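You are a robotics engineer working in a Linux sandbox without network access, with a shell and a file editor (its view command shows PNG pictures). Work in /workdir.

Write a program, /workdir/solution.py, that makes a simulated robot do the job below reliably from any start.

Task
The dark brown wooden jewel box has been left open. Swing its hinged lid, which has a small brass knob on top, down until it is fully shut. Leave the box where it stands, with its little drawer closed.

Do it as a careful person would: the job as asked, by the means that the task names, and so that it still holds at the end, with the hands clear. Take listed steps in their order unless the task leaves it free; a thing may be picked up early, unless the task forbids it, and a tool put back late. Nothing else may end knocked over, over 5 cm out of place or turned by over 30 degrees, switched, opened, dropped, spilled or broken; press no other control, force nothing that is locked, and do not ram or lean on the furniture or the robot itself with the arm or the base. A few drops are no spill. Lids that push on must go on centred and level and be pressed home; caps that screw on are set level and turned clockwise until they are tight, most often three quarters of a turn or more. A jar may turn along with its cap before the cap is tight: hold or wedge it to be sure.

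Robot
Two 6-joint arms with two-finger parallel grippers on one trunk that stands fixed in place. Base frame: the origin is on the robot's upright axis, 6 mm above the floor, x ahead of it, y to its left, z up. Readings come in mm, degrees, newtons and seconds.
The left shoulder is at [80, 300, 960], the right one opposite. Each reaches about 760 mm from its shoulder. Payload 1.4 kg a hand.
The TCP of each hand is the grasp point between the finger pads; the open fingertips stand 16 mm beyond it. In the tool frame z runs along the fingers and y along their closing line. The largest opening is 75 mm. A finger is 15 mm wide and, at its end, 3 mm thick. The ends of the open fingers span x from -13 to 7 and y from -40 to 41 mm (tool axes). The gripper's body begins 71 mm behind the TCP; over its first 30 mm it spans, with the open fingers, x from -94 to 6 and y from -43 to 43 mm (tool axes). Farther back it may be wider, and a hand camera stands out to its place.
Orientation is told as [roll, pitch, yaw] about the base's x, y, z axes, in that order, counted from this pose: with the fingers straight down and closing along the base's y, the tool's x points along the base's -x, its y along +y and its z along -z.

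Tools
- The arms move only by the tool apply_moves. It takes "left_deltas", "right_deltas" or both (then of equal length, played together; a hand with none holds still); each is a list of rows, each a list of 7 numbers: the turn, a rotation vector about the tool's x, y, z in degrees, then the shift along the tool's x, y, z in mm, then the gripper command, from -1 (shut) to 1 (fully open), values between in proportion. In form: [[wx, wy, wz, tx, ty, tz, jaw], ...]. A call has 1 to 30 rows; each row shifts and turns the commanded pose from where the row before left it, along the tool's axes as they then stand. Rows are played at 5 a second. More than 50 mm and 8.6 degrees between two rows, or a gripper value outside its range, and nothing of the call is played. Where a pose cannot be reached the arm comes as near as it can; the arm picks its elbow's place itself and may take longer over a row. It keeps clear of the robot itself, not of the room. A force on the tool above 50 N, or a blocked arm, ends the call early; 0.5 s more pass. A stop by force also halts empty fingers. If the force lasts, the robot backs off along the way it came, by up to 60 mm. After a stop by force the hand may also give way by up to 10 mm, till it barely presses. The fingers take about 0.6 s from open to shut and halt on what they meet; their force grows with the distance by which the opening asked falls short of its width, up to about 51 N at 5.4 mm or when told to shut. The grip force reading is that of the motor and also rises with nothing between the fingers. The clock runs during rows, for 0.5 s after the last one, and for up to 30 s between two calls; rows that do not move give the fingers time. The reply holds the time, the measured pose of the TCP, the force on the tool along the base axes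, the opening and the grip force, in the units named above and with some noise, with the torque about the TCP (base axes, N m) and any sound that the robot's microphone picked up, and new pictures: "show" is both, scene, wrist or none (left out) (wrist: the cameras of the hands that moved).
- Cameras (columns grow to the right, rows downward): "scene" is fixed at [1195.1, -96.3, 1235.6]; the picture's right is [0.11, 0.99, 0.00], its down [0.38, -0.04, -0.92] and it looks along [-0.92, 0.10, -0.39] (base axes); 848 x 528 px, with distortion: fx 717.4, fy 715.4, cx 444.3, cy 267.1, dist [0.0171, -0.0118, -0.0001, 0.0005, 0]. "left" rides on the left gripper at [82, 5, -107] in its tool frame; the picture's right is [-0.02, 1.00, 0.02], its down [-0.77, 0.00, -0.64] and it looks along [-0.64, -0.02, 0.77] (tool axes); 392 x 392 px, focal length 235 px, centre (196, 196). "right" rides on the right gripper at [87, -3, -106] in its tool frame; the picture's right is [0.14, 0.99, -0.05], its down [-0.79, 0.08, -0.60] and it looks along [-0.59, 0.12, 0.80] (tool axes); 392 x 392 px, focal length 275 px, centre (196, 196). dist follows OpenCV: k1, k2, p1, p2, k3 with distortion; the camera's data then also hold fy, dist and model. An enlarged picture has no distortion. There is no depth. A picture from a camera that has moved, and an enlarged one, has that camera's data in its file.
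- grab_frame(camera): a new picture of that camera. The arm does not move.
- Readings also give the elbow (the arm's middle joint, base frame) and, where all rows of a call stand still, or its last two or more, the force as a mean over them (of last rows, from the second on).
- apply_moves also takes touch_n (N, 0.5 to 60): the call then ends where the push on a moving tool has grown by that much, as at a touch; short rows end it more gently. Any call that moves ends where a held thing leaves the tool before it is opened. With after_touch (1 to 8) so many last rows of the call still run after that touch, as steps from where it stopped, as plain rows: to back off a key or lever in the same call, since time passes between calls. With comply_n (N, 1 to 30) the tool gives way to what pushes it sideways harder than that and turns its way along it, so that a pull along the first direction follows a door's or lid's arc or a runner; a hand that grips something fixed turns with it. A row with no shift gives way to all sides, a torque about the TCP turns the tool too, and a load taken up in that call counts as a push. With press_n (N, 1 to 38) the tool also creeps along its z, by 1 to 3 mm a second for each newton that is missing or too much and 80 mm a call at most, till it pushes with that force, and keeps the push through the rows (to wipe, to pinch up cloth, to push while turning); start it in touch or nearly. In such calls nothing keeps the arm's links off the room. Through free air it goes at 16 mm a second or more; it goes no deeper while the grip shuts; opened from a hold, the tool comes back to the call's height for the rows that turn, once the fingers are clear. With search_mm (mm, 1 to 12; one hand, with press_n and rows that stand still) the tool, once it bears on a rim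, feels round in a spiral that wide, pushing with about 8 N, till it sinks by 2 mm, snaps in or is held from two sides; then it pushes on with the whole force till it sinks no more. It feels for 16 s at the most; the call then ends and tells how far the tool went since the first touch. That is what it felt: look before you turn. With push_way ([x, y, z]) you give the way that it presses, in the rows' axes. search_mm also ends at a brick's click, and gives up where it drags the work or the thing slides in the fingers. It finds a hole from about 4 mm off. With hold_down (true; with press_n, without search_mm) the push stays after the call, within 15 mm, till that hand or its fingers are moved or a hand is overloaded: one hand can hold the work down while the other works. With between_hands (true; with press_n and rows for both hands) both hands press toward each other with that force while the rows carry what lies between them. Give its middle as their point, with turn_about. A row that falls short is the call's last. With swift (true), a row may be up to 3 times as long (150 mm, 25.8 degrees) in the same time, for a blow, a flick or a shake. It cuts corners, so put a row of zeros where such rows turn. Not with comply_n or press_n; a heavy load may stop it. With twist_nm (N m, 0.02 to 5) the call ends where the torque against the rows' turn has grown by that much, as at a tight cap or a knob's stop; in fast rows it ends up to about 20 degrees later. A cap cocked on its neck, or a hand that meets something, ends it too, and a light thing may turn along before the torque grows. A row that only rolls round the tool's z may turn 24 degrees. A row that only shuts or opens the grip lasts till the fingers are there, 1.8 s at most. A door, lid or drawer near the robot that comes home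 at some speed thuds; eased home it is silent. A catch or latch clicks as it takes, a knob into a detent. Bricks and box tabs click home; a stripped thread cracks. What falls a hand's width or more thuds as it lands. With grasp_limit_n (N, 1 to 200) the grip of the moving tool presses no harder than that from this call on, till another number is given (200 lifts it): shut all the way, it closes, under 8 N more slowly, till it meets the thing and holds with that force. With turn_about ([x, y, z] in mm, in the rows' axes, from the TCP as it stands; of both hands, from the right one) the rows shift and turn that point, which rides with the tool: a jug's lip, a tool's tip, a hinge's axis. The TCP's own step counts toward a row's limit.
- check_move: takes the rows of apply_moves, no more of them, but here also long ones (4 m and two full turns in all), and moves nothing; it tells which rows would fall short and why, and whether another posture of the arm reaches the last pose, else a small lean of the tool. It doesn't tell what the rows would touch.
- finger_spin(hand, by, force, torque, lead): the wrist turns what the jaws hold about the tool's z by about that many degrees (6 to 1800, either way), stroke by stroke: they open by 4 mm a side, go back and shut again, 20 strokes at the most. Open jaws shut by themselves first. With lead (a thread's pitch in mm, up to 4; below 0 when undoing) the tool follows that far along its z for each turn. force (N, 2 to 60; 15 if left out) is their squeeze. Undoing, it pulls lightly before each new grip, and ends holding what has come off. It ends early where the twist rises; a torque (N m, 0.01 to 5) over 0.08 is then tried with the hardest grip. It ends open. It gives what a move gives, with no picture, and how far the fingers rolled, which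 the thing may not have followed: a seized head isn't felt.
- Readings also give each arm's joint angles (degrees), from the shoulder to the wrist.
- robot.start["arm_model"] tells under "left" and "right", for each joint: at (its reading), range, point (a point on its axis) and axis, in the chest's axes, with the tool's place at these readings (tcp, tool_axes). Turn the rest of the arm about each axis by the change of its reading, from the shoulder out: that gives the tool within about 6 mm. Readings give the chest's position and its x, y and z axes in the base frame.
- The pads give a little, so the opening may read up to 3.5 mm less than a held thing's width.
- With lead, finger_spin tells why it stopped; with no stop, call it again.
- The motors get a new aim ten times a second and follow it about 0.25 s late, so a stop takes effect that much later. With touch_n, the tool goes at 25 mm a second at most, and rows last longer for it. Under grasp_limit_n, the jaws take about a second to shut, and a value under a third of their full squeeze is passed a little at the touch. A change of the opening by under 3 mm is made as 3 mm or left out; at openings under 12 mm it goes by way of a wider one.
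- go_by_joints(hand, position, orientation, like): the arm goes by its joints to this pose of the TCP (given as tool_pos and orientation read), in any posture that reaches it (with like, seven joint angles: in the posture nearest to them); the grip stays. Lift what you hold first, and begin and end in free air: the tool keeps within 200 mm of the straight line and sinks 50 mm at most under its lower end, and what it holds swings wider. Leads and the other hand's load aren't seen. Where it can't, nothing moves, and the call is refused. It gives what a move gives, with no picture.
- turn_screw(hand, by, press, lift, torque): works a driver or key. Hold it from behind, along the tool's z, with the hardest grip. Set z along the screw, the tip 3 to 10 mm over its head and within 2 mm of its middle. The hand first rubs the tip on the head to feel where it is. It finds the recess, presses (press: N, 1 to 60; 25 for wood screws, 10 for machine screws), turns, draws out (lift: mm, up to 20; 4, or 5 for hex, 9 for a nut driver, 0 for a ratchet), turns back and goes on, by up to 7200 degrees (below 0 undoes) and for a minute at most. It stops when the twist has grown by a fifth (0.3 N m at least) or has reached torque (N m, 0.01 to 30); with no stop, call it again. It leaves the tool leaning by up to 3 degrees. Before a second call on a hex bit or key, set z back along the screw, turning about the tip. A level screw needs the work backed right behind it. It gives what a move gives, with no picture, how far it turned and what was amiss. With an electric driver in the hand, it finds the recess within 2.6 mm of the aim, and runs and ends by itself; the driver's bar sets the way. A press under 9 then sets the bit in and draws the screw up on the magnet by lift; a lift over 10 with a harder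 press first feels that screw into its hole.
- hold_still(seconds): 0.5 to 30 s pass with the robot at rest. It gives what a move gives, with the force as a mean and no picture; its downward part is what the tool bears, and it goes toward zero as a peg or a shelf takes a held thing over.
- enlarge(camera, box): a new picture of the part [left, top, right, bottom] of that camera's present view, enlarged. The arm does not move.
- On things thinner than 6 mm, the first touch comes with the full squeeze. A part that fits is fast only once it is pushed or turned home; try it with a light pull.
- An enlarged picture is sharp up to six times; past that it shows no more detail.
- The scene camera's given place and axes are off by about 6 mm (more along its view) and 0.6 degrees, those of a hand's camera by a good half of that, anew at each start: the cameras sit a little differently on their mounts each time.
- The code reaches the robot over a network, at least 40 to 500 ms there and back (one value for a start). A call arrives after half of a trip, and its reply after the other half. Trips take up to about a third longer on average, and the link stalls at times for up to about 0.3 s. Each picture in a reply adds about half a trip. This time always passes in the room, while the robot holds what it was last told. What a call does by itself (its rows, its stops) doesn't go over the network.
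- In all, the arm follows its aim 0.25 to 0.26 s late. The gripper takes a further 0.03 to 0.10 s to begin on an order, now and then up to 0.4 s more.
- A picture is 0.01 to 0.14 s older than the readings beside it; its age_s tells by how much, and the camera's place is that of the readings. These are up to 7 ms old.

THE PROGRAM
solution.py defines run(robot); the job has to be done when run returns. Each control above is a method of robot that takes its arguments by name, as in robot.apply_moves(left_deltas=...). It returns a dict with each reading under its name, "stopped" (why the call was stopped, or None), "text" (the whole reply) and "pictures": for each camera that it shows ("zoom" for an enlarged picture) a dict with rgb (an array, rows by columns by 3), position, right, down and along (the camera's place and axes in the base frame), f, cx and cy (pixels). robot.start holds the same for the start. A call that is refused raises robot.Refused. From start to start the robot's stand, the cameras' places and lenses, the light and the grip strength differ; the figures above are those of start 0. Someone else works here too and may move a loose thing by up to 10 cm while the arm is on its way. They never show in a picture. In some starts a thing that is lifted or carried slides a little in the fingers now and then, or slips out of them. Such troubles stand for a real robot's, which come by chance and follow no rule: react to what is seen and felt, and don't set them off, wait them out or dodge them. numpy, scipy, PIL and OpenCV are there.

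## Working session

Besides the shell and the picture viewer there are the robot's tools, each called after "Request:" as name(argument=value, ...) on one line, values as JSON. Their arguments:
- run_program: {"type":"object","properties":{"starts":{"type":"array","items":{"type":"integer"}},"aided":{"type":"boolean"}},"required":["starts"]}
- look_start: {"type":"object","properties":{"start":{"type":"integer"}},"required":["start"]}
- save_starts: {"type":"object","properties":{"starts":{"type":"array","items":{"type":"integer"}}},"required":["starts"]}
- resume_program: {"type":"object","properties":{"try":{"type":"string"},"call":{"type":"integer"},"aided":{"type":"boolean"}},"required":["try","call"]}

Start 0 reads:
t: 0.0
left_tool_pos: [396.3, 299.1, 885.8]
left_orientation: [0.5, 0.1, -0.6]
left_contact_force: [-0.9, -0.6, 0.7]
left_wrist_torque: [0.02, 0.0, 0.0]
left_opening: 74.9
left_grasp_force: 0.0
left_joint angles: [0.4, 26.6, 0.0, 93.2, 60.2, 90.5, -0.2]
left_elbow: [198.1, 299.1, 1196.0]
right_tool_pos: [398.1, -298.9, 884.5]
right_orientation: [-0.3, -0.3, 0.7]
right_contact_force: [0.5, 0.1, 0.1]
right_wrist_torque: [0.0, -0.03, 0.02]
right_opening: 74.9
right_grasp_force: 0.1
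right_joint angles: [0.4, 26.8, 0.0, 93.3, 59.6, 90.3, -0.3]
right_elbow: [199.1, -299.2, 1195.9]
chest position: [0.0, -0.0, 959.9]
chest axes: [[1.0, 0.0, 0.0], [0.0, 1.0, 0.0], [0.0, 0.0, 1.0]]
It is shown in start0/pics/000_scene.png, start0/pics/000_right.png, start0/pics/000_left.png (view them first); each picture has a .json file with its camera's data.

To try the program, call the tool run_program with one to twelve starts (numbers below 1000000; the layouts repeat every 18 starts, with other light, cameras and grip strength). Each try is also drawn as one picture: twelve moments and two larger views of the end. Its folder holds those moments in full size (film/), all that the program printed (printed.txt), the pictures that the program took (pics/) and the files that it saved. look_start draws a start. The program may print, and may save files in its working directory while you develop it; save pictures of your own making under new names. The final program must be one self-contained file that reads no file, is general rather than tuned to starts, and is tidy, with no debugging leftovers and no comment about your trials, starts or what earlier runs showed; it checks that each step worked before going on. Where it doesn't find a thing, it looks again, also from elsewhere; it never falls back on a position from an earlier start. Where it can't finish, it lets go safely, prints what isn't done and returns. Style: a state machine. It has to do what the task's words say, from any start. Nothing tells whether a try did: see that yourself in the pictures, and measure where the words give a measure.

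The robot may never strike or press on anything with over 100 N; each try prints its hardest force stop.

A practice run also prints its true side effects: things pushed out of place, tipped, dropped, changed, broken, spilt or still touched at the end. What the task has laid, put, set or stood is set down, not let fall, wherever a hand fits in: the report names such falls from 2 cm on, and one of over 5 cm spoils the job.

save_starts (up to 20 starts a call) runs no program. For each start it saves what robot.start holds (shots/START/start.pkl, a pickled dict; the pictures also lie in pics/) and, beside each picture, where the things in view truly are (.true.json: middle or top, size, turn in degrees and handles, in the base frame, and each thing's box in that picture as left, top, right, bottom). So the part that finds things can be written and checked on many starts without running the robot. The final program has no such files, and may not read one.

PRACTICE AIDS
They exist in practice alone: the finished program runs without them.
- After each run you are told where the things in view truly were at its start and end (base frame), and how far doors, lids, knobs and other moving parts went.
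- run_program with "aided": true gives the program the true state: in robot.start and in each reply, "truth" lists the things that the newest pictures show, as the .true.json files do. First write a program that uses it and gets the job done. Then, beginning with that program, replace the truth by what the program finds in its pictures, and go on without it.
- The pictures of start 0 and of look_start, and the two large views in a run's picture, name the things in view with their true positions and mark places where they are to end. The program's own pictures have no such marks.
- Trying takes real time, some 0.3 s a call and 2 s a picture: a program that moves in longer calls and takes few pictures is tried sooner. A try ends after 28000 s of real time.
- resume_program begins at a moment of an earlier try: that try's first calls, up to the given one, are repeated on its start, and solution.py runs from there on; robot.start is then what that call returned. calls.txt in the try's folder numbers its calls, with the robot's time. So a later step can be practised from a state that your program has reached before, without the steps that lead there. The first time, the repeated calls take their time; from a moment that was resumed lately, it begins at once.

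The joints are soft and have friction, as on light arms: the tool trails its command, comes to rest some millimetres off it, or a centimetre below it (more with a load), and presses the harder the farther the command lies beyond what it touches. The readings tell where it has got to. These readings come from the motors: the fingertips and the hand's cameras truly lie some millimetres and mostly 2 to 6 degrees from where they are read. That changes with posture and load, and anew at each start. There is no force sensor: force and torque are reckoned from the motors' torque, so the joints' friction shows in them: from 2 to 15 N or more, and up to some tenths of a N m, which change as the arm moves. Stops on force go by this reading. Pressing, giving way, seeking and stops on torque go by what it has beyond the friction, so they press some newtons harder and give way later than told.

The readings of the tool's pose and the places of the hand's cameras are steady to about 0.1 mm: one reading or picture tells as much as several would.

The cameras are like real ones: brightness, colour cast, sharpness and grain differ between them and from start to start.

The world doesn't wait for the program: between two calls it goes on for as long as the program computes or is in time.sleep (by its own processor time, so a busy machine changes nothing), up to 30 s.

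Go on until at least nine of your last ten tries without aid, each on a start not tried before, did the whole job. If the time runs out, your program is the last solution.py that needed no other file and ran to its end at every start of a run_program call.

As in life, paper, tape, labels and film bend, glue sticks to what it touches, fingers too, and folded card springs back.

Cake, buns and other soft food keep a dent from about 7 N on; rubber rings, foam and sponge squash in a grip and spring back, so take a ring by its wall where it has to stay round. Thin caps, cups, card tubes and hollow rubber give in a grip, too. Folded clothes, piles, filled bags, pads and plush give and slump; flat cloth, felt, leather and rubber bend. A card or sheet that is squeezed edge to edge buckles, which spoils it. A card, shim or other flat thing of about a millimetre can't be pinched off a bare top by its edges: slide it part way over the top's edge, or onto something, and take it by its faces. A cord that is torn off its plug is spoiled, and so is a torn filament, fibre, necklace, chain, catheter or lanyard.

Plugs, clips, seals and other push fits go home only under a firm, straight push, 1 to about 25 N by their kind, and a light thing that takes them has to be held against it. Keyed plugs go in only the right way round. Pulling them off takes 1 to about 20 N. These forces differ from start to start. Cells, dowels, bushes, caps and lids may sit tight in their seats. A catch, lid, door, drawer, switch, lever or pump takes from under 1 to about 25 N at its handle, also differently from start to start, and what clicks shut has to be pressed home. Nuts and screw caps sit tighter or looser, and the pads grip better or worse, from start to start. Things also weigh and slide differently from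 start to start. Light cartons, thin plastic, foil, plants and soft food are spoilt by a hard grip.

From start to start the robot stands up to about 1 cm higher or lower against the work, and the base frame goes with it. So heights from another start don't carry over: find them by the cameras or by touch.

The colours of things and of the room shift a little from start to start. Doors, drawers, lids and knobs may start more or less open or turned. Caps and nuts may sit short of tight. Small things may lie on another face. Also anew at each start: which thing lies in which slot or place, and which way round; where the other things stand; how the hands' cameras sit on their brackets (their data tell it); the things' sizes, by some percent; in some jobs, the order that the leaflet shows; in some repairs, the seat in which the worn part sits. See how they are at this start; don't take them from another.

```bash
cd /workdir; ls -laR . | head -50; for f in start0/pics/*.json; do echo $f; cat $f; echo; done; nproc; python3 -V; pip list 2>/dev/null | head -50
```

```text
.:
total 16
drwxr-xr-x  4 agent agent 4096 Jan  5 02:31 .
drwxr-xr-x 22 root  root  4096 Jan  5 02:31 ..
drwxr-xr-x  2 agent agent 4096 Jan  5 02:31 pics
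drwxr-xr-x  3 agent agent 4096 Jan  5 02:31 start0

./pics:
total 8
drwxr-xr-x 2 agent agent 4096 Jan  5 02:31 .
drwxr-xr-x 4 agent agent 4096 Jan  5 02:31 ..

./start0:
total 12
drwxr-xr-x 3 agent agent 4096 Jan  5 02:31 .
drwxr-xr-x 4 agent agent 4096 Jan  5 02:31 ..
drwxr-xr-x 2 agent agent 4096 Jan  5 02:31 pics

./start0/pics:
total 1024
drwxr-xr-x 2 agent agent   4096 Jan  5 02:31 .
drwxr-xr-x 3 agent agent   4096 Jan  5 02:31 ..
-rw-r--r-- 1 agent agent    196 Jan  1  1970 000_left.json
-rw-r--r-- 1 agent agent 231098 Jan  1  1970 000_left.png
-rw-r--r-- 1 agent agent    193 Jan  1  1970 000_right.json
-rw-r--r-- 1 agent agent 196820 Jan  1  1970 000_right.png
-rw-r--r-- 1 agent agent    275 Jan  1  1970 000_scene.json
-rw-r--r-- 1 agent agent 592366 Jan  1  1970 000_scene.png
start0/pics/000_left.json
{"position": [315.3, 305.2, 992.9], "right": [0.0279, 0.9996, -0.0103], "down": [0.7698, -0.015, 0.6381], "along": [0.6377, -0.0257, -0.7699], "f": 234.9, "cx": 196.0, "cy": 196.0, "age_s": 0.102}
start0/pics/000_right.json
{"position": [311.2, -303.2, 990.2], "right": [-0.1507, 0.9877, 0.0404], "down": [0.7874, 0.0952, 0.609], "along": [0.5978, 0.1236, -0.7921], "f": 274.9, "cx": 196.0, "cy": 196.0, "age_s": 0.1}
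start0/pics/000_scene.json
{"position": [1195.1, -96.3, 1235.6], "right": [0.1079, 0.9942, 0.0], "down": [0.3831, -0.0416, -0.9228], "along": [-0.9174, 0.0995, -0.3854], "f": 717.4, "cx": 444.3, "cy": 267.1, "fy": 715.4, "dist": [0.0171, -0.0118, -0.0001, 0.0005, 0], "model": "radial", "age_s": 0.107}
2
Python 3.13.15
```

View /workdir/start0/pics/000_scene.png

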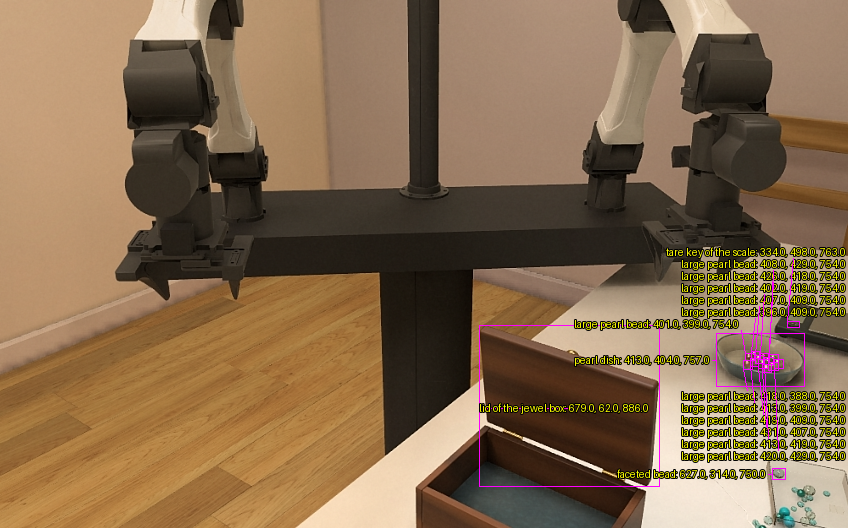

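View /workdir/start0/pics/000_right.png

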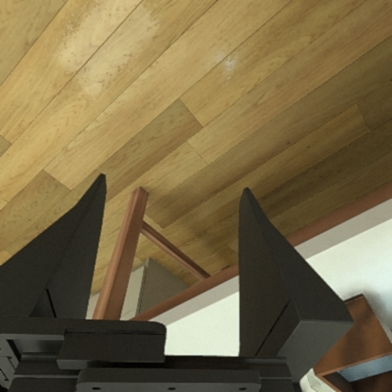

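View /workdir/start0/pics/000_left.png

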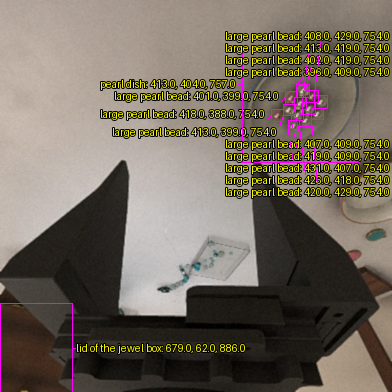

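Request:
save_starts(starts=[0,1,2,3,4,5,6,7,8,9,10,11,12,13,14,15,16,17])

```text
shots/0: start.pkl, pics/000_scene.true.json, pics/000_right.true.json, pics/000_left.true.json
shots/1: start.pkl, pics/000_scene.true.json, pics/000_right.true.json, pics/000_left.true.json
shots/2: start.pkl, pics/000_scene.true.json, pics/000_right.true.json, pics/000_left.true.json
shots/3: start.pkl, pics/000_scene.true.json, pics/000_right.true.json, pics/000_left.true.json
shots/4: start.pkl, pics/000_scene.true.json, pics/000_right.true.json, pics/000_left.true.json
shots/5: start.pkl, pics/000_scene.true.json, pics/000_right.true.json, pics/000_left.true.json
shots/6: start.pkl, pics/000_scene.true.json, pics/000_right.true.json, pics/000_left.true.json
shots/7: start.pkl, pics/000_scene.true.json, pics/000_right.true.json, pics/000_left.true.json
shots/8: start.pkl, pics/000_scene.true.json, pics/000_right.true.json, pics/000_left.true.json
shots/9: start.pkl, pics/000_scene.true.json, pics/000_right.true.json, pics/000_left.true.json
shots/10: start.pkl, pics/000_scene.true.json, pics/000_right.true.json, pics/000_left.true.json
shots/11: start.pkl, pics/000_scene.true.json, pics/000_right.true.json, pics/000_left.true.json
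shots/12: start.pkl, pics/000_scene.true.json, pics/000_right.true.json, pics/000_left.true.json
shots/13: start.pkl, pics/000_scene.true.json, pics/000_right.true.json, pics/000_left.true.json
shots/14: start.pkl, pics/000_scene.true.json, pics/000_right.true.json, pics/000_left.true.json
shots/15: start.pkl, pics/000_scene.true.json, pics/000_right.true.json, pics/000_left.true.json
shots/16: start.pkl, pics/000_scene.true.json, pics/000_right.true.json, pics/000_left.true.json
shots/17: start.pkl, pics/000_scene.true.json, pics/000_right.true.json, pics/000_left.true.json
```

```bash
cd /workdir; ls -R shots/0; cat shots/0/pics/000_scene.true.json | head -c 3000; python3 -c "
import pickle
d=pickle.load(open('shots/0/start.pkl','rb'))
for k,v in d.items():
    if k=='pictures':
        for c,p in v.items(): print(c,{a:(b if a!='rgb' else b.shape) for a,b in p.items()})
    else: print(k,v)
"
python3 -c "
import json
for s in range(18):
  for c in ['scene','left','right']:
    d=json.load(open(f'shots/{s}/pics/000_{c}.true.json'))
    for t in (d if isinstance(d,list) else d.get('things',d)):
      if 'jewel' in str(t): print(s,c,t)
"

```

```text
shots/0:
pics
start.pkl

shots/0/pics:
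000_left.json
000_left.png
000_left.true.json
000_right.json
000_right.png
000_right.true.json
000_scene.json
000_scene.png
000_scene.true.json
{"time_s": 0.0, "things": [{"name": "lid of the jewel box", "centre": [679.0, 62.0, 886.0], "handles": [[672.0, 69.0, 927.0]], "moves": "turns", "axis": [-0.66, -0.75, 0.0], "pivot": [676.0, 65.0, 830.0], "now": 80.0, "shut_open": [0.0, 100.0], "box": [479, 325, 659, 486]}, {"name": "large pearl bead", "centre": [418.0, 388.0, 754.0], "size": [11.0, 11.0, 11.0], "yaw": 69.0, "tilt": 0, "foot_top_z": [748.0, 759.0], "box": [743, 360, 752, 369]}, {"name": "large pearl bead", "centre": [401.0, 399.0, 754.0], "size": [11.0, 11.0, 11.0], "yaw": 32.0, "tilt": 0, "foot_top_z": [748.0, 759.0], "box": [745, 353, 754, 360]}, {"name": "large pearl bead", "centre": [413.0, 399.0, 754.0], "size": [11.0, 11.0, 11.0], "yaw": 143.0, "tilt": 0, "foot_top_z": [748.0, 759.0], "box": [750, 358, 758, 366]}, {"name": "pearl dish", "centre": [413.0, 404.0, 757.0], "size": [108.0, 105.0, 25.0], "yaw": -42.0, "tilt": 0, "foot_top_z": [744.0, 769.0], "box": [716, 333, 804, 386]}, {"name": "large pearl bead", "centre": [396.0, 409.0, 754.0], "size": [11.0, 11.0, 11.0], "yaw": 69.0, "tilt": 0, "foot_top_z": [748.0, 759.0], "box": [751, 351, 759, 358]}, {"name": "large pearl bead", "centre": [407.0, 409.0, 754.0], "size": [11.0, 11.0, 11.0], "yaw": -69.0, "tilt": 0, "foot_top_z": [748.0, 759.0], "box": [755, 355, 763, 363]}, {"name": "large pearl bead", "centre": [419.0, 409.0, 754.0], "size": [11.0, 11.0, 11.0], "yaw": -106.0, "tilt": 0, "foot_top_z": [748.0, 759.0], "box": [758, 359, 768, 368]}, {"name": "large pearl bead", "centre": [431.0, 407.0, 754.0], "size": [11.0, 11.0, 11.0], "yaw": -143.0, "tilt": 0, "foot_top_z": [748.0, 759.0], "box": [762, 364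, 771, 372]}, {"name": "large pearl bead", "centre": [402.0, 419.0, 754.0], "size": [11.0, 11.0, 11.0], "yaw": -5.0, "tilt": 0, "foot_top_z": [748.0, 759.0], "box": [760, 353, 768, 359]}, {"name": "large pearl bead", "centre": [413.0, 419.0, 754.0], "size": [11.0, 11.0, 11.0], "yaw": 32.0, "tilt": 0, "foot_top_z": [748.0, 759.0], "box": [764, 357, 773, 364]}, {"name": "large pearl bead", "centre": [426.0, 418.0, 754.0], "size": [11.0, 11.0, 11.0], "yaw": -5.0, "tilt": 0, "foot_top_z": [748.0, 759.0], "box": [768, 362, 778, 370]}, {"name": "large pearl bead", "centre": [408.0, 429.0, 754.0], "size": [11.0, 11.0, 11.0], "yaw": 106.0, "tilt": 0, "foot_top_z": [748.0, 759.0], "box": [769, 354, 778, 362]}, {"name": "large pearl bead", "centre": [420.0, 429.0, 754.0], "size": [11.0, 11.0, 11.0], "yaw": 180.0, "tilt": 0, "foot_top_z": [748.0, 759.0], "box": [774, 359, 783, 368]}, {"name": "tare key of the scale", "centre": [334.0, 498.0, 763.0], "handles": [[334.0, 498.0, 765.0]], "moves": "slides", "axis": [0.0, 0.0, -1.0], "now": -0.0, "shut_open": [0.0, 2.0], "box": [787, 321, 799, 327]}, {"name": "faceted bead", "centre": [627.0, 314.0, 750.0], "size": [11.0, 11.0, 9.0], "yaw": -2.0, "tilt": 0, "foot_top_z": [746.0, 755.0], "box": [772, 468, 785, 479]}]}stopped None
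text t: 0.0
left_tool_pos: [396.3, 299.1, 885.8]
left_orientation: [0.5, 0.1, -0.6]
left_contact_force: [-0.9, -0.6, 0.7]
left_wrist_torque: [0.02, 0.0, 0.0]
left_opening: 74.9
left_grasp_force: 0.0
left_joint angles: [0.4, 26.6, 0.0, 93.2, 60.2, 90.5, -0.2]
left_elbow: [198.1, 299.1, 1196.0]
right_tool_pos: [398.1, -298.9, 884.5]
right_orientation: [-0.3, -0.3, 0.7]
right_contact_force: [0.5, 0.1, 0.1]
right_wrist_torque: [0.0, -0.03, 0.02]
right_opening: 74.9
right_grasp_force: 0.1
right_joint angles: [0.4, 26.8, 0.0, 93.3, 59.6, 90.3, -0.3]
right_elbow: [199.1, -299.2, 1195.9]
chest position: [0.0, -0.0, 959.9]
chest axes: [[1.0, 0.0, 0.0], [0.0, 1.0, 0.0], [0.0, 0.0, 1.0]]
t 0.0
left_tool_pos [396.3, 299.1, 885.8]
left_orientation [0.5, 0.1, -0.6]
left_contact_force [-0.9, -0.6, 0.7]
left_wrist_torque [0.02, 0.0, 0.0]
left_opening 74.9
left_grasp_force 0.0
left_joint angles [0.4, 26.6, 0.0, 93.2, 60.2, 90.5, -0.2]
left_elbow [198.1, 299.1, 1196.0]
right_tool_pos [398.1, -298.9, 884.5]
right_orientation [-0.3, -0.3, 0.7]
right_contact_force [0.5, 0.1, 0.1]
right_wrist_torque [0.0, -0.03, 0.02]
right_opening 74.9
right_grasp_force 0.1
right_joint angles [0.4, 26.8, 0.0, 93.3, 59.6, 90.3, -0.3]
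right_elbow [199.1, -299.2, 1195.9]
chest position [0.0, -0.0, 959.9]
chest axes [[1.0, 0.0, 0.0], [0.0, 1.0, 0.0], [0.0, 0.0, 1.0]]
scene {'position': array([1195.1,  -96.3, 1235.6]), 'right': array([0.1079, 0.9942, 0.    ]), 'down': array([ 0.3831, -0.0416, -0.9228]), 'along': array([-0.9174,  0.0995, -0.3854]), 'f': 717.4, 'cx': 444.3, 'cy': 267.1, 'fy': 715.4, 'dist': array([ 0.0171, -0.0118, -0.0001,  0.0005,  0.    ]), 'model': 'radial', 'age_s': 0.107, 'rgb': (528, 848, 3)}
right {'position': array([ 311.2, -303.2,  990.2]), 'right': array([-0.1507,  0.9877,  0.0404]), 'down': array([0.7874, 0.0952, 0.609 ]), 'along': array([ 0.5978,  0.1236, -0.7921]), 'f': 274.9, 'cx': 196.0, 'cy': 196.0, 'age_s': 0.1, 'rgb': (392, 392, 3)}
left {'position': array([315.3, 305.2, 992.9]), 'right': array([ 0.0279,  0.9996, -0.0103]), 'down': array([ 0.7698, -0.015 ,  0.6381]), 'along': array([ 0.6377, -0.0257, -0.7699]), 'f': 234.9, 'cx': 196.0, 'cy': 196.0, 'age_s': 0.102, 'rgb': (392, 392, 3)}
arm_model {'left': {'at': [0.41, 26.64, 0.0, 93.23, 60.2, 90.52, -0.24], 'range': [[-148.0, 173.0], [-88.0, 118.0], [0.0, 0.0], [2.0, 175.0], [-88.0, 88.0], [2.0, 178.0], [-118.0, 118.0]], 'point': [[60.0, 300.0, -40.9], [80.0, 299.8, 0.0], [80.0, 299.8, 0.0], [198.4, 299.0, 236.0], [440.7, 297.3, 166.0], [480.1, 297.0, 91.9], [440.6, 297.6, 56.7]], 'axis': [[0.0, 0.0, -1.0], [0.0071, 1.0, 0.0], [0.0, 0.0, 0.0], [0.0071, 1.0, 0.0], [0.0071, 1.0, 0.0], [1.0, -0.0071, -0.0012], [0.0012, -0.009, 1.0]], 'slides': [False, False, False, False, False, False, False], 'tcp': [396.4, 299.3, -74.3], 'tool_axes': [[-0.9999, 0.0113, 0.0013], [0.0113, 0.9999, 0.009], [-0.0012, 0.009, -1.0]]}, 'right': {'at': [0.39, 26.78, 0.0, 93.28, 59.64, 90.34, -0.28], 'range': [[-148.0, 173.0], [-88.0, 118.0], [0.0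, 0.0], [2.0, 175.0], [-88.0, 88.0], [2.0, 178.0], [-118.0, 118.0]], 'point': [[60.0, -300.0, -40.9], [80.0, -299.8, 0.0], [80.0, -299.8, 0.0], [198.9, -299.0, 235.7], [441.0, -297.4, 164.9], [480.9, -297.2, 91.1], [441.6, -297.6, 55.6]], 'axis': [[0.0, 0.0, 1.0], [-0.0068, 1.0, 0.0], [0.0, 0.0, 0.0], [-0.0068, 1.0, 0.0], [-0.0068, 1.0, 0.0], [-1.0, -0.0068, -0.0052], [0.0052, -0.0059, -1.0]], 'slides': [False, False, False, False, False, False, False], 'tcp': [398.3, -298.9, -75.6], 'tool_axes': [[-0.9999, -0.0116, -0.0051], [-0.0116, 0.9999, -0.006], [0.0052, -0.0059, -1.0]]}}
0 scene {'name': 'lid of the jewel box', 'centre': [679.0, 62.0, 886.0], 'handles': [[672.0, 69.0, 927.0]], 'moves': 'turns', 'axis': [-0.66, -0.75, 0.0], 'pivot': [676.0, 65.0, 830.0], 'now': 80.0, 'shut_open': [0.0, 100.0], 'box': [479, 325, 659, 486]}
0 left {'name': 'lid of the jewel box', 'centre': [679.0, 62.0, 886.0], 'handles': [[672.0, 69.0, 927.0]], 'moves': 'turns', 'axis': [-0.66, -0.75, 0.0], 'pivot': [676.0, 65.0, 830.0], 'now': 80.0, 'shut_open': [0.0, 100.0], 'box': [0, 303, 72, 392]}
0 right {'name': 'lid of the jewel box', 'centre': [679.0, 62.0, 886.0], 'handles': [[672.0, 69.0, 927.0]], 'moves': 'turns', 'axis': [-0.66, -0.75, 0.0], 'pivot': [676.0, 65.0, 830.0], 'now': 80.0, 'shut_open': [0.0, 100.0]}
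1 scene {'name': 'lid of the jewel box', 'centre': [688.0, 111.0, 896.0], 'handles': [[676.0, 121.0, 936.0]], 'moves': 'turns', 'axis': [-0.63, -0.78, 0.0], 'pivot': [691.0, 109.0, 840.0], 'now': 87.7, 'shut_open': [0.0, 100.0], 'box': [596, 340, 785, 466]}
1 left {'name': 'lid of the jewel box', 'centre': [688.0, 111.0, 896.0], 'handles': [[676.0, 121.0, 936.0]], 'moves': 'turns', 'axis': [-0.63, -0.78, 0.0], 'pivot': [691.0, 109.0, 840.0], 'now': 87.7, 'shut_open': [0.0, 100.0], 'box': [0, 343, 54, 392]}
1 right {'name': 'lid of the jewel box', 'centre': [688.0, 111.0, 896.0], 'handles': [[676.0, 121.0, 936.0]], 'moves': 'turns', 'axis': [-0.63, -0.78, 0.0], 'pivot': [691.0, 109.0, 840.0], 'now': 87.7, 'shut_open': [0.0, 100.0]}
2 scene {'name': 'lid of the jewel box', 'centre': [673.0, 85.0, 898.0], 'handles': [[667.0, 89.0, 939.0]], 'moves': 'turns', 'axis': [-0.63, -0.78, 0.0], 'pivot': [667.0, 89.0, 842.0], 'now': 76.2, 'shut_open': [0.0, 100.0], 'box': [419, 322, 602, 484]}
2 left {'name': 'lid of the jewel box', 'centre': [673.0, 85.0, 898.0], 'handles': [[667.0, 89.0, 939.0]], 'moves': 'turns', 'axis': [-0.63, -0.78, 0.0], 'pivot': [667.0, 89.0, 842.0], 'now': 76.2, 'shut_open': [0.0, 100.0], 'box': [0, 378, 30, 392]}
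2 right {'name': 'lid of the jewel box', 'centre': [673.0, 85.0, 898.0], 'handles': [[667.0, 89.0, 939.0]], 'moves': 'turns', 'axis': [-0.63, -0.78, 0.0], 'pivot': [667.0, 89.0, 842.0], 'now': 76.2, 'shut_open': [0.0, 100.0]}
3 scene {'name': 'lid of the jewel box', 'centre': [663.0, 51.0, 895.0], 'handles': [[660.0, 54.0, 937.0]], 'moves': 'turns', 'axis': [-0.74, -0.67, 0.0], 'pivot': [656.0, 59.0, 839.0], 'now': 72.9, 'shut_open': [0.0, 100.0], 'box': [487, 305, 613, 394]}
3 left {'name': 'lid of the jewel box', 'centre': [663.0, 51.0, 895.0], 'handles': [[660.0, 54.0, 937.0]], 'moves': 'turns', 'axis': [-0.74, -0.67, 0.0], 'pivot': [656.0, 59.0, 839.0], 'now': 72.9, 'shut_open': [0.0, 100.0], 'box': [0, 309, 85, 392]}
3 right {'name': 'lid of the jewel box', 'centre': [663.0, 51.0, 895.0], 'handles': [[660.0, 54.0, 937.0]], 'moves': 'turns', 'axis': [-0.74, -0.67, 0.0], 'pivot': [656.0, 59.0, 839.0], 'now': 72.9, 'shut_open': [0.0, 100.0]}
4 scene {'name': 'lid of the jewel box', 'centre': [665.0, 103.0, 884.0], 'handles': [[653.0, 113.0, 924.0]], 'moves': 'turns', 'axis': [-0.64, -0.77, 0.0], 'pivot': [668.0, 101.0, 828.0], 'now': 88.0, 'shut_open': [0.0, 100.0], 'box': [599, 334, 803, 476]}
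4 left {'name': 'lid of the jewel box', 'centre': [665.0, 103.0, 884.0], 'handles': [[653.0, 113.0, 924.0]], 'moves': 'turns', 'axis': [-0.64, -0.77, 0.0], 'pivot': [668.0, 101.0, 828.0], 'now': 88.0, 'shut_open': [0.0, 100.0], 'box': [0, 275, 100, 392]}
4 right {'name': 'lid of the jewel box', 'centre': [665.0, 103.0, 884.0], 'handles': [[653.0, 113.0, 924.0]], 'moves': 'turns', 'axis': [-0.64, -0.77, 0.0], 'pivot': [668.0, 101.0, 828.0], 'now': 88.0, 'shut_open': [0.0, 100.0]}
5 scene {'name': 'lid of the jewel box', 'centre': [695.0, 36.0, 883.0], 'handles': [[689.0, 42.0, 924.0]], 'moves': 'turns', 'axis': [-0.66, -0.75, 0.0], 'pivot': [690.0, 40.0, 826.0], 'now': 77.6, 'shut_open': [0.0, 100.0], 'box': [503, 300, 623, 381]}
5 left {'name': 'lid of the jewel box', 'centre': [695.0, 36.0, 883.0], 'handles': [[689.0, 42.0, 924.0]], 'moves': 'turns', 'axis': [-0.66, -0.75, 0.0], 'pivot': [690.0, 40.0, 826.0], 'now': 77.6, 'shut_open': [0.0, 100.0], 'box': [0, 367, 29, 392]}
5 right {'name': 'lid of the jewel box', 'centre': [695.0, 36.0, 883.0], 'handles': [[689.0, 42.0, 924.0]], 'moves': 'turns', 'axis': [-0.66, -0.75, 0.0], 'pivot': [690.0, 40.0, 826.0], 'now': 77.6, 'shut_open': [0.0, 100.0], 'box': [375, 306, 392, 353]}
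6 scene {'name': 'lid of the jewel box', 'centre': [667.0, -18.0, 884.0], 'handles': [[659.0, -8.0, 924.0]], 'moves': 'turns', 'axis': [-0.75, -0.66, 0.0], 'pivot': [668.0, -18.0, 828.0], 'now': 84.2, 'shut_open': [0.0, 100.0], 'box': [504, 330, 673, 438]}
6 left {'name': 'lid of the jewel box', 'centre': [667.0, -18.0, 884.0], 'handles': [[659.0, -8.0, 924.0]], 'moves': 'turns', 'axis': [-0.75, -0.66, 0.0], 'pivot': [668.0, -18.0, 828.0], 'now': 84.2, 'shut_open': [0.0, 100.0], 'box': [0, 344, 73, 392]}
6 right {'name': 'lid of the jewel box', 'centre': [667.0, -18.0, 884.0], 'handles': [[659.0, -8.0, 924.0]], 'moves': 'turns', 'axis': [-0.75, -0.66, 0.0], 'pivot': [668.0, -18.0, 828.0], 'now': 84.2, 'shut_open': [0.0, 100.0], 'box': [234, 302, 278, 346]}
7 scene {'name': 'lid of the jewel box', 'centre': [664.0, -4.0, 900.0], 'handles': [[657.0, 3.0, 941.0]], 'moves': 'turns', 'axis': [-0.73, -0.68, 0.0], 'pivot': [661.0, -1.0, 844.0], 'now': 80.0, 'shut_open': [0.0, 100.0], 'box': [517, 348, 715, 478]}
7 left {'name': 'lid of the jewel box', 'centre': [664.0, -4.0, 900.0], 'handles': [[657.0, 3.0, 941.0]], 'moves': 'turns', 'axis': [-0.73, -0.68, 0.0], 'pivot': [661.0, -1.0, 844.0], 'now': 80.0, 'shut_open': [0.0, 100.0], 'box': [0, 341, 94, 392]}
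7 right {'name': 'lid of the jewel box', 'centre': [664.0, -4.0, 900.0], 'handles': [[657.0, 3.0, 941.0]], 'moves': 'turns', 'axis': [-0.73, -0.68, 0.0], 'pivot': [661.0, -1.0, 844.0], 'now': 80.0, 'shut_open': [0.0, 100.0], 'box': [353, 306, 392, 392]}
8 scene {'name': 'lid of the jewel box', 'centre': [622.0, 124.0, 892.0], 'handles': [[619.0, 127.0, 934.0]], 'moves': 'turns', 'axis': [-0.62, -0.78, 0.0], 'pivot': [613.0, 131.0, 837.0], 'now': 72.2, 'shut_open': [0.0, 100.0], 'box': [546, 340, 732, 443]}
8 left {'name': 'lid of the jewel box', 'centre': [622.0, 124.0, 892.0], 'handles': [[619.0, 127.0, 934.0]], 'moves': 'turns', 'axis': [-0.62, -0.78, 0.0], 'pivot': [613.0, 131.0, 837.0], 'now': 72.2, 'shut_open': [0.0, 100.0], 'box': [0, 357, 44, 392]}
8 right {'name': 'lid of the jewel box', 'centre': [622.0, 124.0, 892.0], 'handles': [[619.0, 127.0, 934.0]], 'moves': 'turns', 'axis': [-0.62, -0.78, 0.0], 'pivot': [613.0, 131.0, 837.0], 'now': 72.2, 'shut_open': [0.0, 100.0]}
9 scene {'name': 'lid of the jewel box', 'centre': [662.0, 47.0, 900.0], 'handles': [[652.0, 55.0, 940.0]], 'moves': 'turns', 'axis': [-0.67, -0.74, 0.0], 'pivot': [661.0, 47.0, 843.0], 'now': 83.5, 'shut_open': [0.0, 100.0], 'box': [416, 337, 583, 510]}
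9 left {'name': 'lid of the jewel box', 'centre': [662.0, 47.0, 900.0], 'handles': [[652.0, 55.0, 940.0]], 'moves': 'turns', 'axis': [-0.67, -0.74, 0.0], 'pivot': [661.0, 47.0, 843.0], 'now': 83.5, 'shut_open': [0.0, 100.0], 'box': [16, 366, 113, 392]}
9 right {'name': 'lid of the jewel box', 'centre': [662.0, 47.0, 900.0], 'handles': [[652.0, 55.0, 940.0]], 'moves': 'turns', 'axis': [-0.67, -0.74, 0.0], 'pivot': [661.0, 47.0, 843.0], 'now': 83.5, 'shut_open': [0.0, 100.0]}
10 scene {'name': 'lid of the jewel box', 'centre': [667.0, -14.0, 882.0], 'handles': [[664.0, -11.0, 925.0]], 'moves': 'turns', 'axis': [-0.76, -0.65, 0.0], 'pivot': [660.0, -6.0, 827.0], 'now': 72.7, 'shut_open': [0.0, 100.0], 'box': [382, 313, 495, 404]}
10 left {'name': 'lid of the jewel box', 'centre': [667.0, -14.0, 882.0], 'handles': [[664.0, -11.0, 925.0]], 'moves': 'turns', 'axis': [-0.76, -0.65, 0.0], 'pivot': [660.0, -6.0, 827.0], 'now': 72.7, 'shut_open': [0.0, 100.0], 'box': [0, 277, 12, 358]}
10 right {'name': 'lid of the jewel box', 'centre': [667.0, -14.0, 882.0], 'handles': [[664.0, -11.0, 925.0]], 'moves': 'turns', 'axis': [-0.76, -0.65, 0.0], 'pivot': [660.0, -6.0, 827.0], 'now': 72.7, 'shut_open': [0.0, 100.0], 'box': [214, 284, 265, 351]}
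11 scene {'name': 'lid of the jewel box', 'centre': [602.0, 77.0, 886.0], 'handles': [[593.0, 85.0, 926.0]], 'moves': 'turns', 'axis': [-0.65, -0.76, 0.0], 'pivot': [601.0, 78.0, 829.0], 'now': 83.0, 'shut_open': [0.0, 100.0], 'box': [486, 326, 665, 467]}
11 left {'name': 'lid of the jewel box', 'centre': [602.0, 77.0, 886.0], 'handles': [[593.0, 85.0, 926.0]], 'moves': 'turns', 'axis': [-0.65, -0.76, 0.0], 'pivot': [601.0, 78.0, 829.0], 'now': 83.0, 'shut_open': [0.0, 100.0], 'box': [0, 352, 29, 392]}
11 right {'name': 'lid of the jewel box', 'centre': [602.0, 77.0, 886.0], 'handles': [[593.0, 85.0, 926.0]], 'moves': 'turns', 'axis': [-0.65, -0.76, 0.0], 'pivot': [601.0, 78.0, 829.0], 'now': 83.0, 'shut_open': [0.0, 100.0]}
12 scene {'name': 'lid of the jewel box', 'centre': [680.0, 51.0, 888.0], 'handles': [[676.0, 54.0, 930.0]], 'moves': 'turns', 'axis': [-0.64, -0.77, 0.0], 'pivot': [672.0, 58.0, 832.0], 'now': 73.1, 'shut_open': [0.0, 100.0], 'box': [539, 341, 734, 453]}
12 left {'name': 'lid of the jewel box', 'centre': [680.0, 51.0, 888.0], 'handles': [[676.0, 54.0, 930.0]], 'moves': 'turns', 'axis': [-0.64, -0.77, 0.0], 'pivot': [672.0, 58.0, 832.0], 'now': 73.1, 'shut_open': [0.0, 100.0], 'box': [0, 340, 33, 392]}
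12 right {'name': 'lid of the jewel box', 'centre': [680.0, 51.0, 888.0], 'handles': [[676.0, 54.0, 930.0]], 'moves': 'turns', 'axis': [-0.64, -0.77, 0.0], 'pivot': [672.0, 58.0, 832.0], 'now': 73.1, 'shut_open': [0.0, 100.0], 'box': [370, 302, 392, 392]}
13 scene {'name': 'lid of the jewel box', 'centre': [697.0, 38.0, 893.0], 'handles': [[690.0, 45.0, 934.0]], 'moves': 'turns', 'axis': [-0.71, -0.71, 0.0], 'pivot': [695.0, 41.0, 837.0], 'now': 80.0, 'shut_open': [0.0, 100.0], 'box': [529, 307, 649, 388]}
13 left {'name': 'lid of the jewel box', 'centre': [697.0, 38.0, 893.0], 'handles': [[690.0, 45.0, 934.0]], 'moves': 'turns', 'axis': [-0.71, -0.71, 0.0], 'pivot': [695.0, 41.0, 837.0], 'now': 80.0, 'shut_open': [0.0, 100.0], 'box': [0, 330, 96, 392]}
13 right {'name': 'lid of the jewel box', 'centre': [697.0, 38.0, 893.0], 'handles': [[690.0, 45.0, 934.0]], 'moves': 'turns', 'axis': [-0.71, -0.71, 0.0], 'pivot': [695.0, 41.0, 837.0], 'now': 80.0, 'shut_open': [0.0, 100.0]}
14 scene {'name': 'lid of the jewel box', 'centre': [673.0, -23.0, 899.0], 'handles': [[667.0, -18.0, 941.0]], 'moves': 'turns', 'axis': [-0.7, -0.72, 0.0], 'pivot': [668.0, -18.0, 843.0], 'now': 76.8, 'shut_open': [0.0, 100.0], 'box': [415, 333, 590, 479]}
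14 left {'name': 'lid of the jewel box', 'centre': [673.0, -23.0, 899.0], 'handles': [[667.0, -18.0, 941.0]], 'moves': 'turns', 'axis': [-0.7, -0.72, 0.0], 'pivot': [668.0, -18.0, 843.0], 'now': 76.8, 'shut_open': [0.0, 100.0]}
14 right {'name': 'lid of the jewel box', 'centre': [673.0, -23.0, 899.0], 'handles': [[667.0, -18.0, 941.0]], 'moves': 'turns', 'axis': [-0.7, -0.72, 0.0], 'pivot': [668.0, -18.0, 843.0], 'now': 76.8, 'shut_open': [0.0, 100.0], 'box': [303, 303, 347, 392]}
15 scene {'name': 'lid of the jewel box', 'centre': [645.0, 87.0, 897.0], 'handles': [[634.0, 95.0, 937.0]], 'moves': 'turns', 'axis': [-0.63, -0.77, 0.0], 'pivot': [645.0, 86.0, 840.0], 'now': 84.7, 'shut_open': [0.0, 100.0], 'box': [487, 312, 679, 467]}
15 left {'name': 'lid of the jewel box', 'centre': [645.0, 87.0, 897.0], 'handles': [[634.0, 95.0, 937.0]], 'moves': 'turns', 'axis': [-0.63, -0.77, 0.0], 'pivot': [645.0, 86.0, 840.0], 'now': 84.7, 'shut_open': [0.0, 100.0], 'box': [0, 325, 61, 392]}
15 right {'name': 'lid of the jewel box', 'centre': [645.0, 87.0, 897.0], 'handles': [[634.0, 95.0, 937.0]], 'moves': 'turns', 'axis': [-0.63, -0.77, 0.0], 'pivot': [645.0, 86.0, 840.0], 'now': 84.7, 'shut_open': [0.0, 100.0]}
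16 scene {'name': 'lid of the jewel box', 'centre': [667.0, 11.0, 892.0], 'handles': [[657.0, 21.0, 932.0]], 'moves': 'turns', 'axis': [-0.68, -0.73, 0.0], 'pivot': [669.0, 9.0, 835.0], 'now': 86.4, 'shut_open': [0.0, 100.0], 'box': [528, 319, 697, 433]}
16 left {'name': 'lid of the jewel box', 'centre': [667.0, 11.0, 892.0], 'handles': [[657.0, 21.0, 932.0]], 'moves': 'turns', 'axis': [-0.68, -0.73, 0.0], 'pivot': [669.0, 9.0, 835.0], 'now': 86.4, 'shut_open': [0.0, 100.0], 'box': [0, 380, 33, 392]}
16 right {'name': 'lid of the jewel box', 'centre': [667.0, 11.0, 892.0], 'handles': [[657.0, 21.0, 932.0]], 'moves': 'turns', 'axis': [-0.68, -0.73, 0.0], 'pivot': [669.0, 9.0, 835.0], 'now': 86.4, 'shut_open': [0.0, 100.0], 'box': [353, 327, 392, 392]}
17 scene {'name': 'lid of the jewel box', 'centre': [599.0, 23.0, 888.0], 'handles': [[592.0, 30.0, 929.0]], 'moves': 'turns', 'axis': [-0.71, -0.71, 0.0], 'pivot': [596.0, 26.0, 831.0], 'now': 80.0, 'shut_open': [0.0, 100.0], 'box': [470, 335, 644, 475]}
17 left {'name': 'lid of the jewel box', 'centre': [599.0, 23.0, 888.0], 'handles': [[592.0, 30.0, 929.0]], 'moves': 'turns', 'axis': [-0.71, -0.71, 0.0], 'pivot': [596.0, 26.0, 831.0], 'now': 80.0, 'shut_open': [0.0, 100.0], 'box': [0, 328, 73, 392]}
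17 right {'name': 'lid of the jewel box', 'centre': [599.0, 23.0, 888.0], 'handles': [[592.0, 30.0, 929.0]], 'moves': 'turns', 'axis': [-0.71, -0.71, 0.0], 'pivot': [596.0, 26.0, 831.0], 'now': 80.0, 'shut_open': [0.0, 100.0]}
```

```bash
cd /workdir; mkdir -p my; python3 -c "
import pickle,numpy as np
from PIL import Image,ImageDraw
for k in range(2):
  W=Image.new('RGB',(636*3,396*3))
  for i in range(9):
    s=k*9+i
    d=pickle.load(open(f'shots/{s}/start.pkl','rb'))
    im=Image.fromarray(d['pictures']['scene']['rgb']).resize((636,396))
    ImageDraw.Draw(im).text((5,5),str(s),fill=(255,255,0))
    W.paste(im,((i%3)*636,(i//3)*396))
    print(s,d['pictures']['scene']['position'],d['pictures']['scene']['along'],d['pictures']['scene']['f'],d['pictures']['scene']['rgb'].shape,d['left_tool_pos'],d['right_tool_pos'])
  W.save(f'my/scenes{k}.png')
"
```

```text
0 [1195.1  -96.3 1235.6] [-0.9174  0.0995 -0.3854] 717.4 (528, 848, 3) [396.3, 299.1, 885.8] [398.1, -298.9, 884.5]
1 [1136.7 -395.9 1165. ] [-0.8491  0.4774 -0.226 ] 740.1 (528, 848, 3) [397.1, 300.4, 884.3] [398.3, -300.7, 884.0]
2 [1207.3  -25.9 1196.8] [-0.9529  0.0297 -0.302 ] 710.4 (528, 848, 3) [397.7, 303.1, 884.7] [398.3, -299.7, 884.4]
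3 [1428.6 -474.8 1207.9] [-0.8999  0.3874 -0.2003] 740.1 (528, 848, 3) [396.4, 300.8, 885.1] [397.3, -301.3, 884.0]
4 [1143.9 -330.8 1150.6] [-0.8943  0.383  -0.2315] 747.5 (528, 848, 3) [397.6, 301.5, 885.0] [397.7, -300.1, 884.4]
5 [1424.  -580.7 1250.3] [-0.8534  0.456  -0.2526] 732.8 (528, 848, 3) [393.6, 300.7, 889.7] [396.4, -300.5, 884.0]
6 [ 937.5 -625.7 1153.1] [-0.6058  0.7633 -0.2245] 704.2 (528, 848, 3) [397.9, 299.2, 885.0] [235.4, -144.1, 1037.5]
7 [1066.8 -451.8 1194.6] [-0.8177  0.5002 -0.2847] 725.5 (528, 848, 3) [395.7, 300.8, 887.3] [397.5, -300.0, 884.6]
8 [1064.2 -367.3 1205.7] [-0.8412  0.4572 -0.2888] 725.5 (528, 848, 3) [397.3, 298.8, 885.6] [397.8, -299.4, 884.2]
9 [1205.9  -17.8 1156.8] [-0.9724  0.0165 -0.2327] 694.7 (528, 848, 3) [397.6, 298.3, 885.4] [397.6, -303.3, 884.5]
10 [1449.4 -275.8 1427.8] [-0.8579  0.2611 -0.4425] 718.3 (528, 848, 3) [305.9, 300.1, 1033.4] [238.1, -130.7, 1034.0]
11 [1114.1 -188.1 1252. ] [-0.8947  0.2042 -0.3972] 718.3 (528, 848, 3) [397.3, 299.9, 885.4] [397.4, -303.3, 884.2]
12 [1123.6 -323.5 1278.7] [-0.8355  0.3426 -0.4296] 718.3 (528, 848, 3) [397.3, 299.6, 884.9] [396.7, -303.0, 884.4]
13 [1403.8 -604.2 1257.2] [-0.8391  0.4832 -0.2499] 711.2 (528, 848, 3) [397.0, 301.0, 885.4] [397.4, -300.9, 884.2]
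14 [1203.2 -222.6 1179.8] [-0.9361  0.231  -0.2652] 705.0 (528, 848, 3) [396.1, 299.4, 885.3] [395.8, -299.3, 884.4]
15 [1168.8 -157.8 1221.2] [-0.9264  0.1682 -0.337 ] 739.3 (528, 848, 3) [397.9, 302.9, 885.4] [396.2, -302.8, 884.3]
16 [ 962.9 -611.3 1158.6] [-0.6416  0.7362 -0.2153] 718.3 (528, 848, 3) [396.9, 297.0, 885.4] [396.4, -303.0, 884.3]
17 [1111.9 -223.7 1232.4] [-0.8989  0.2444 -0.3636] 711.2 (528, 848, 3) [396.3, 299.1, 885.4] [393.4, -303.1, 884.7]
```

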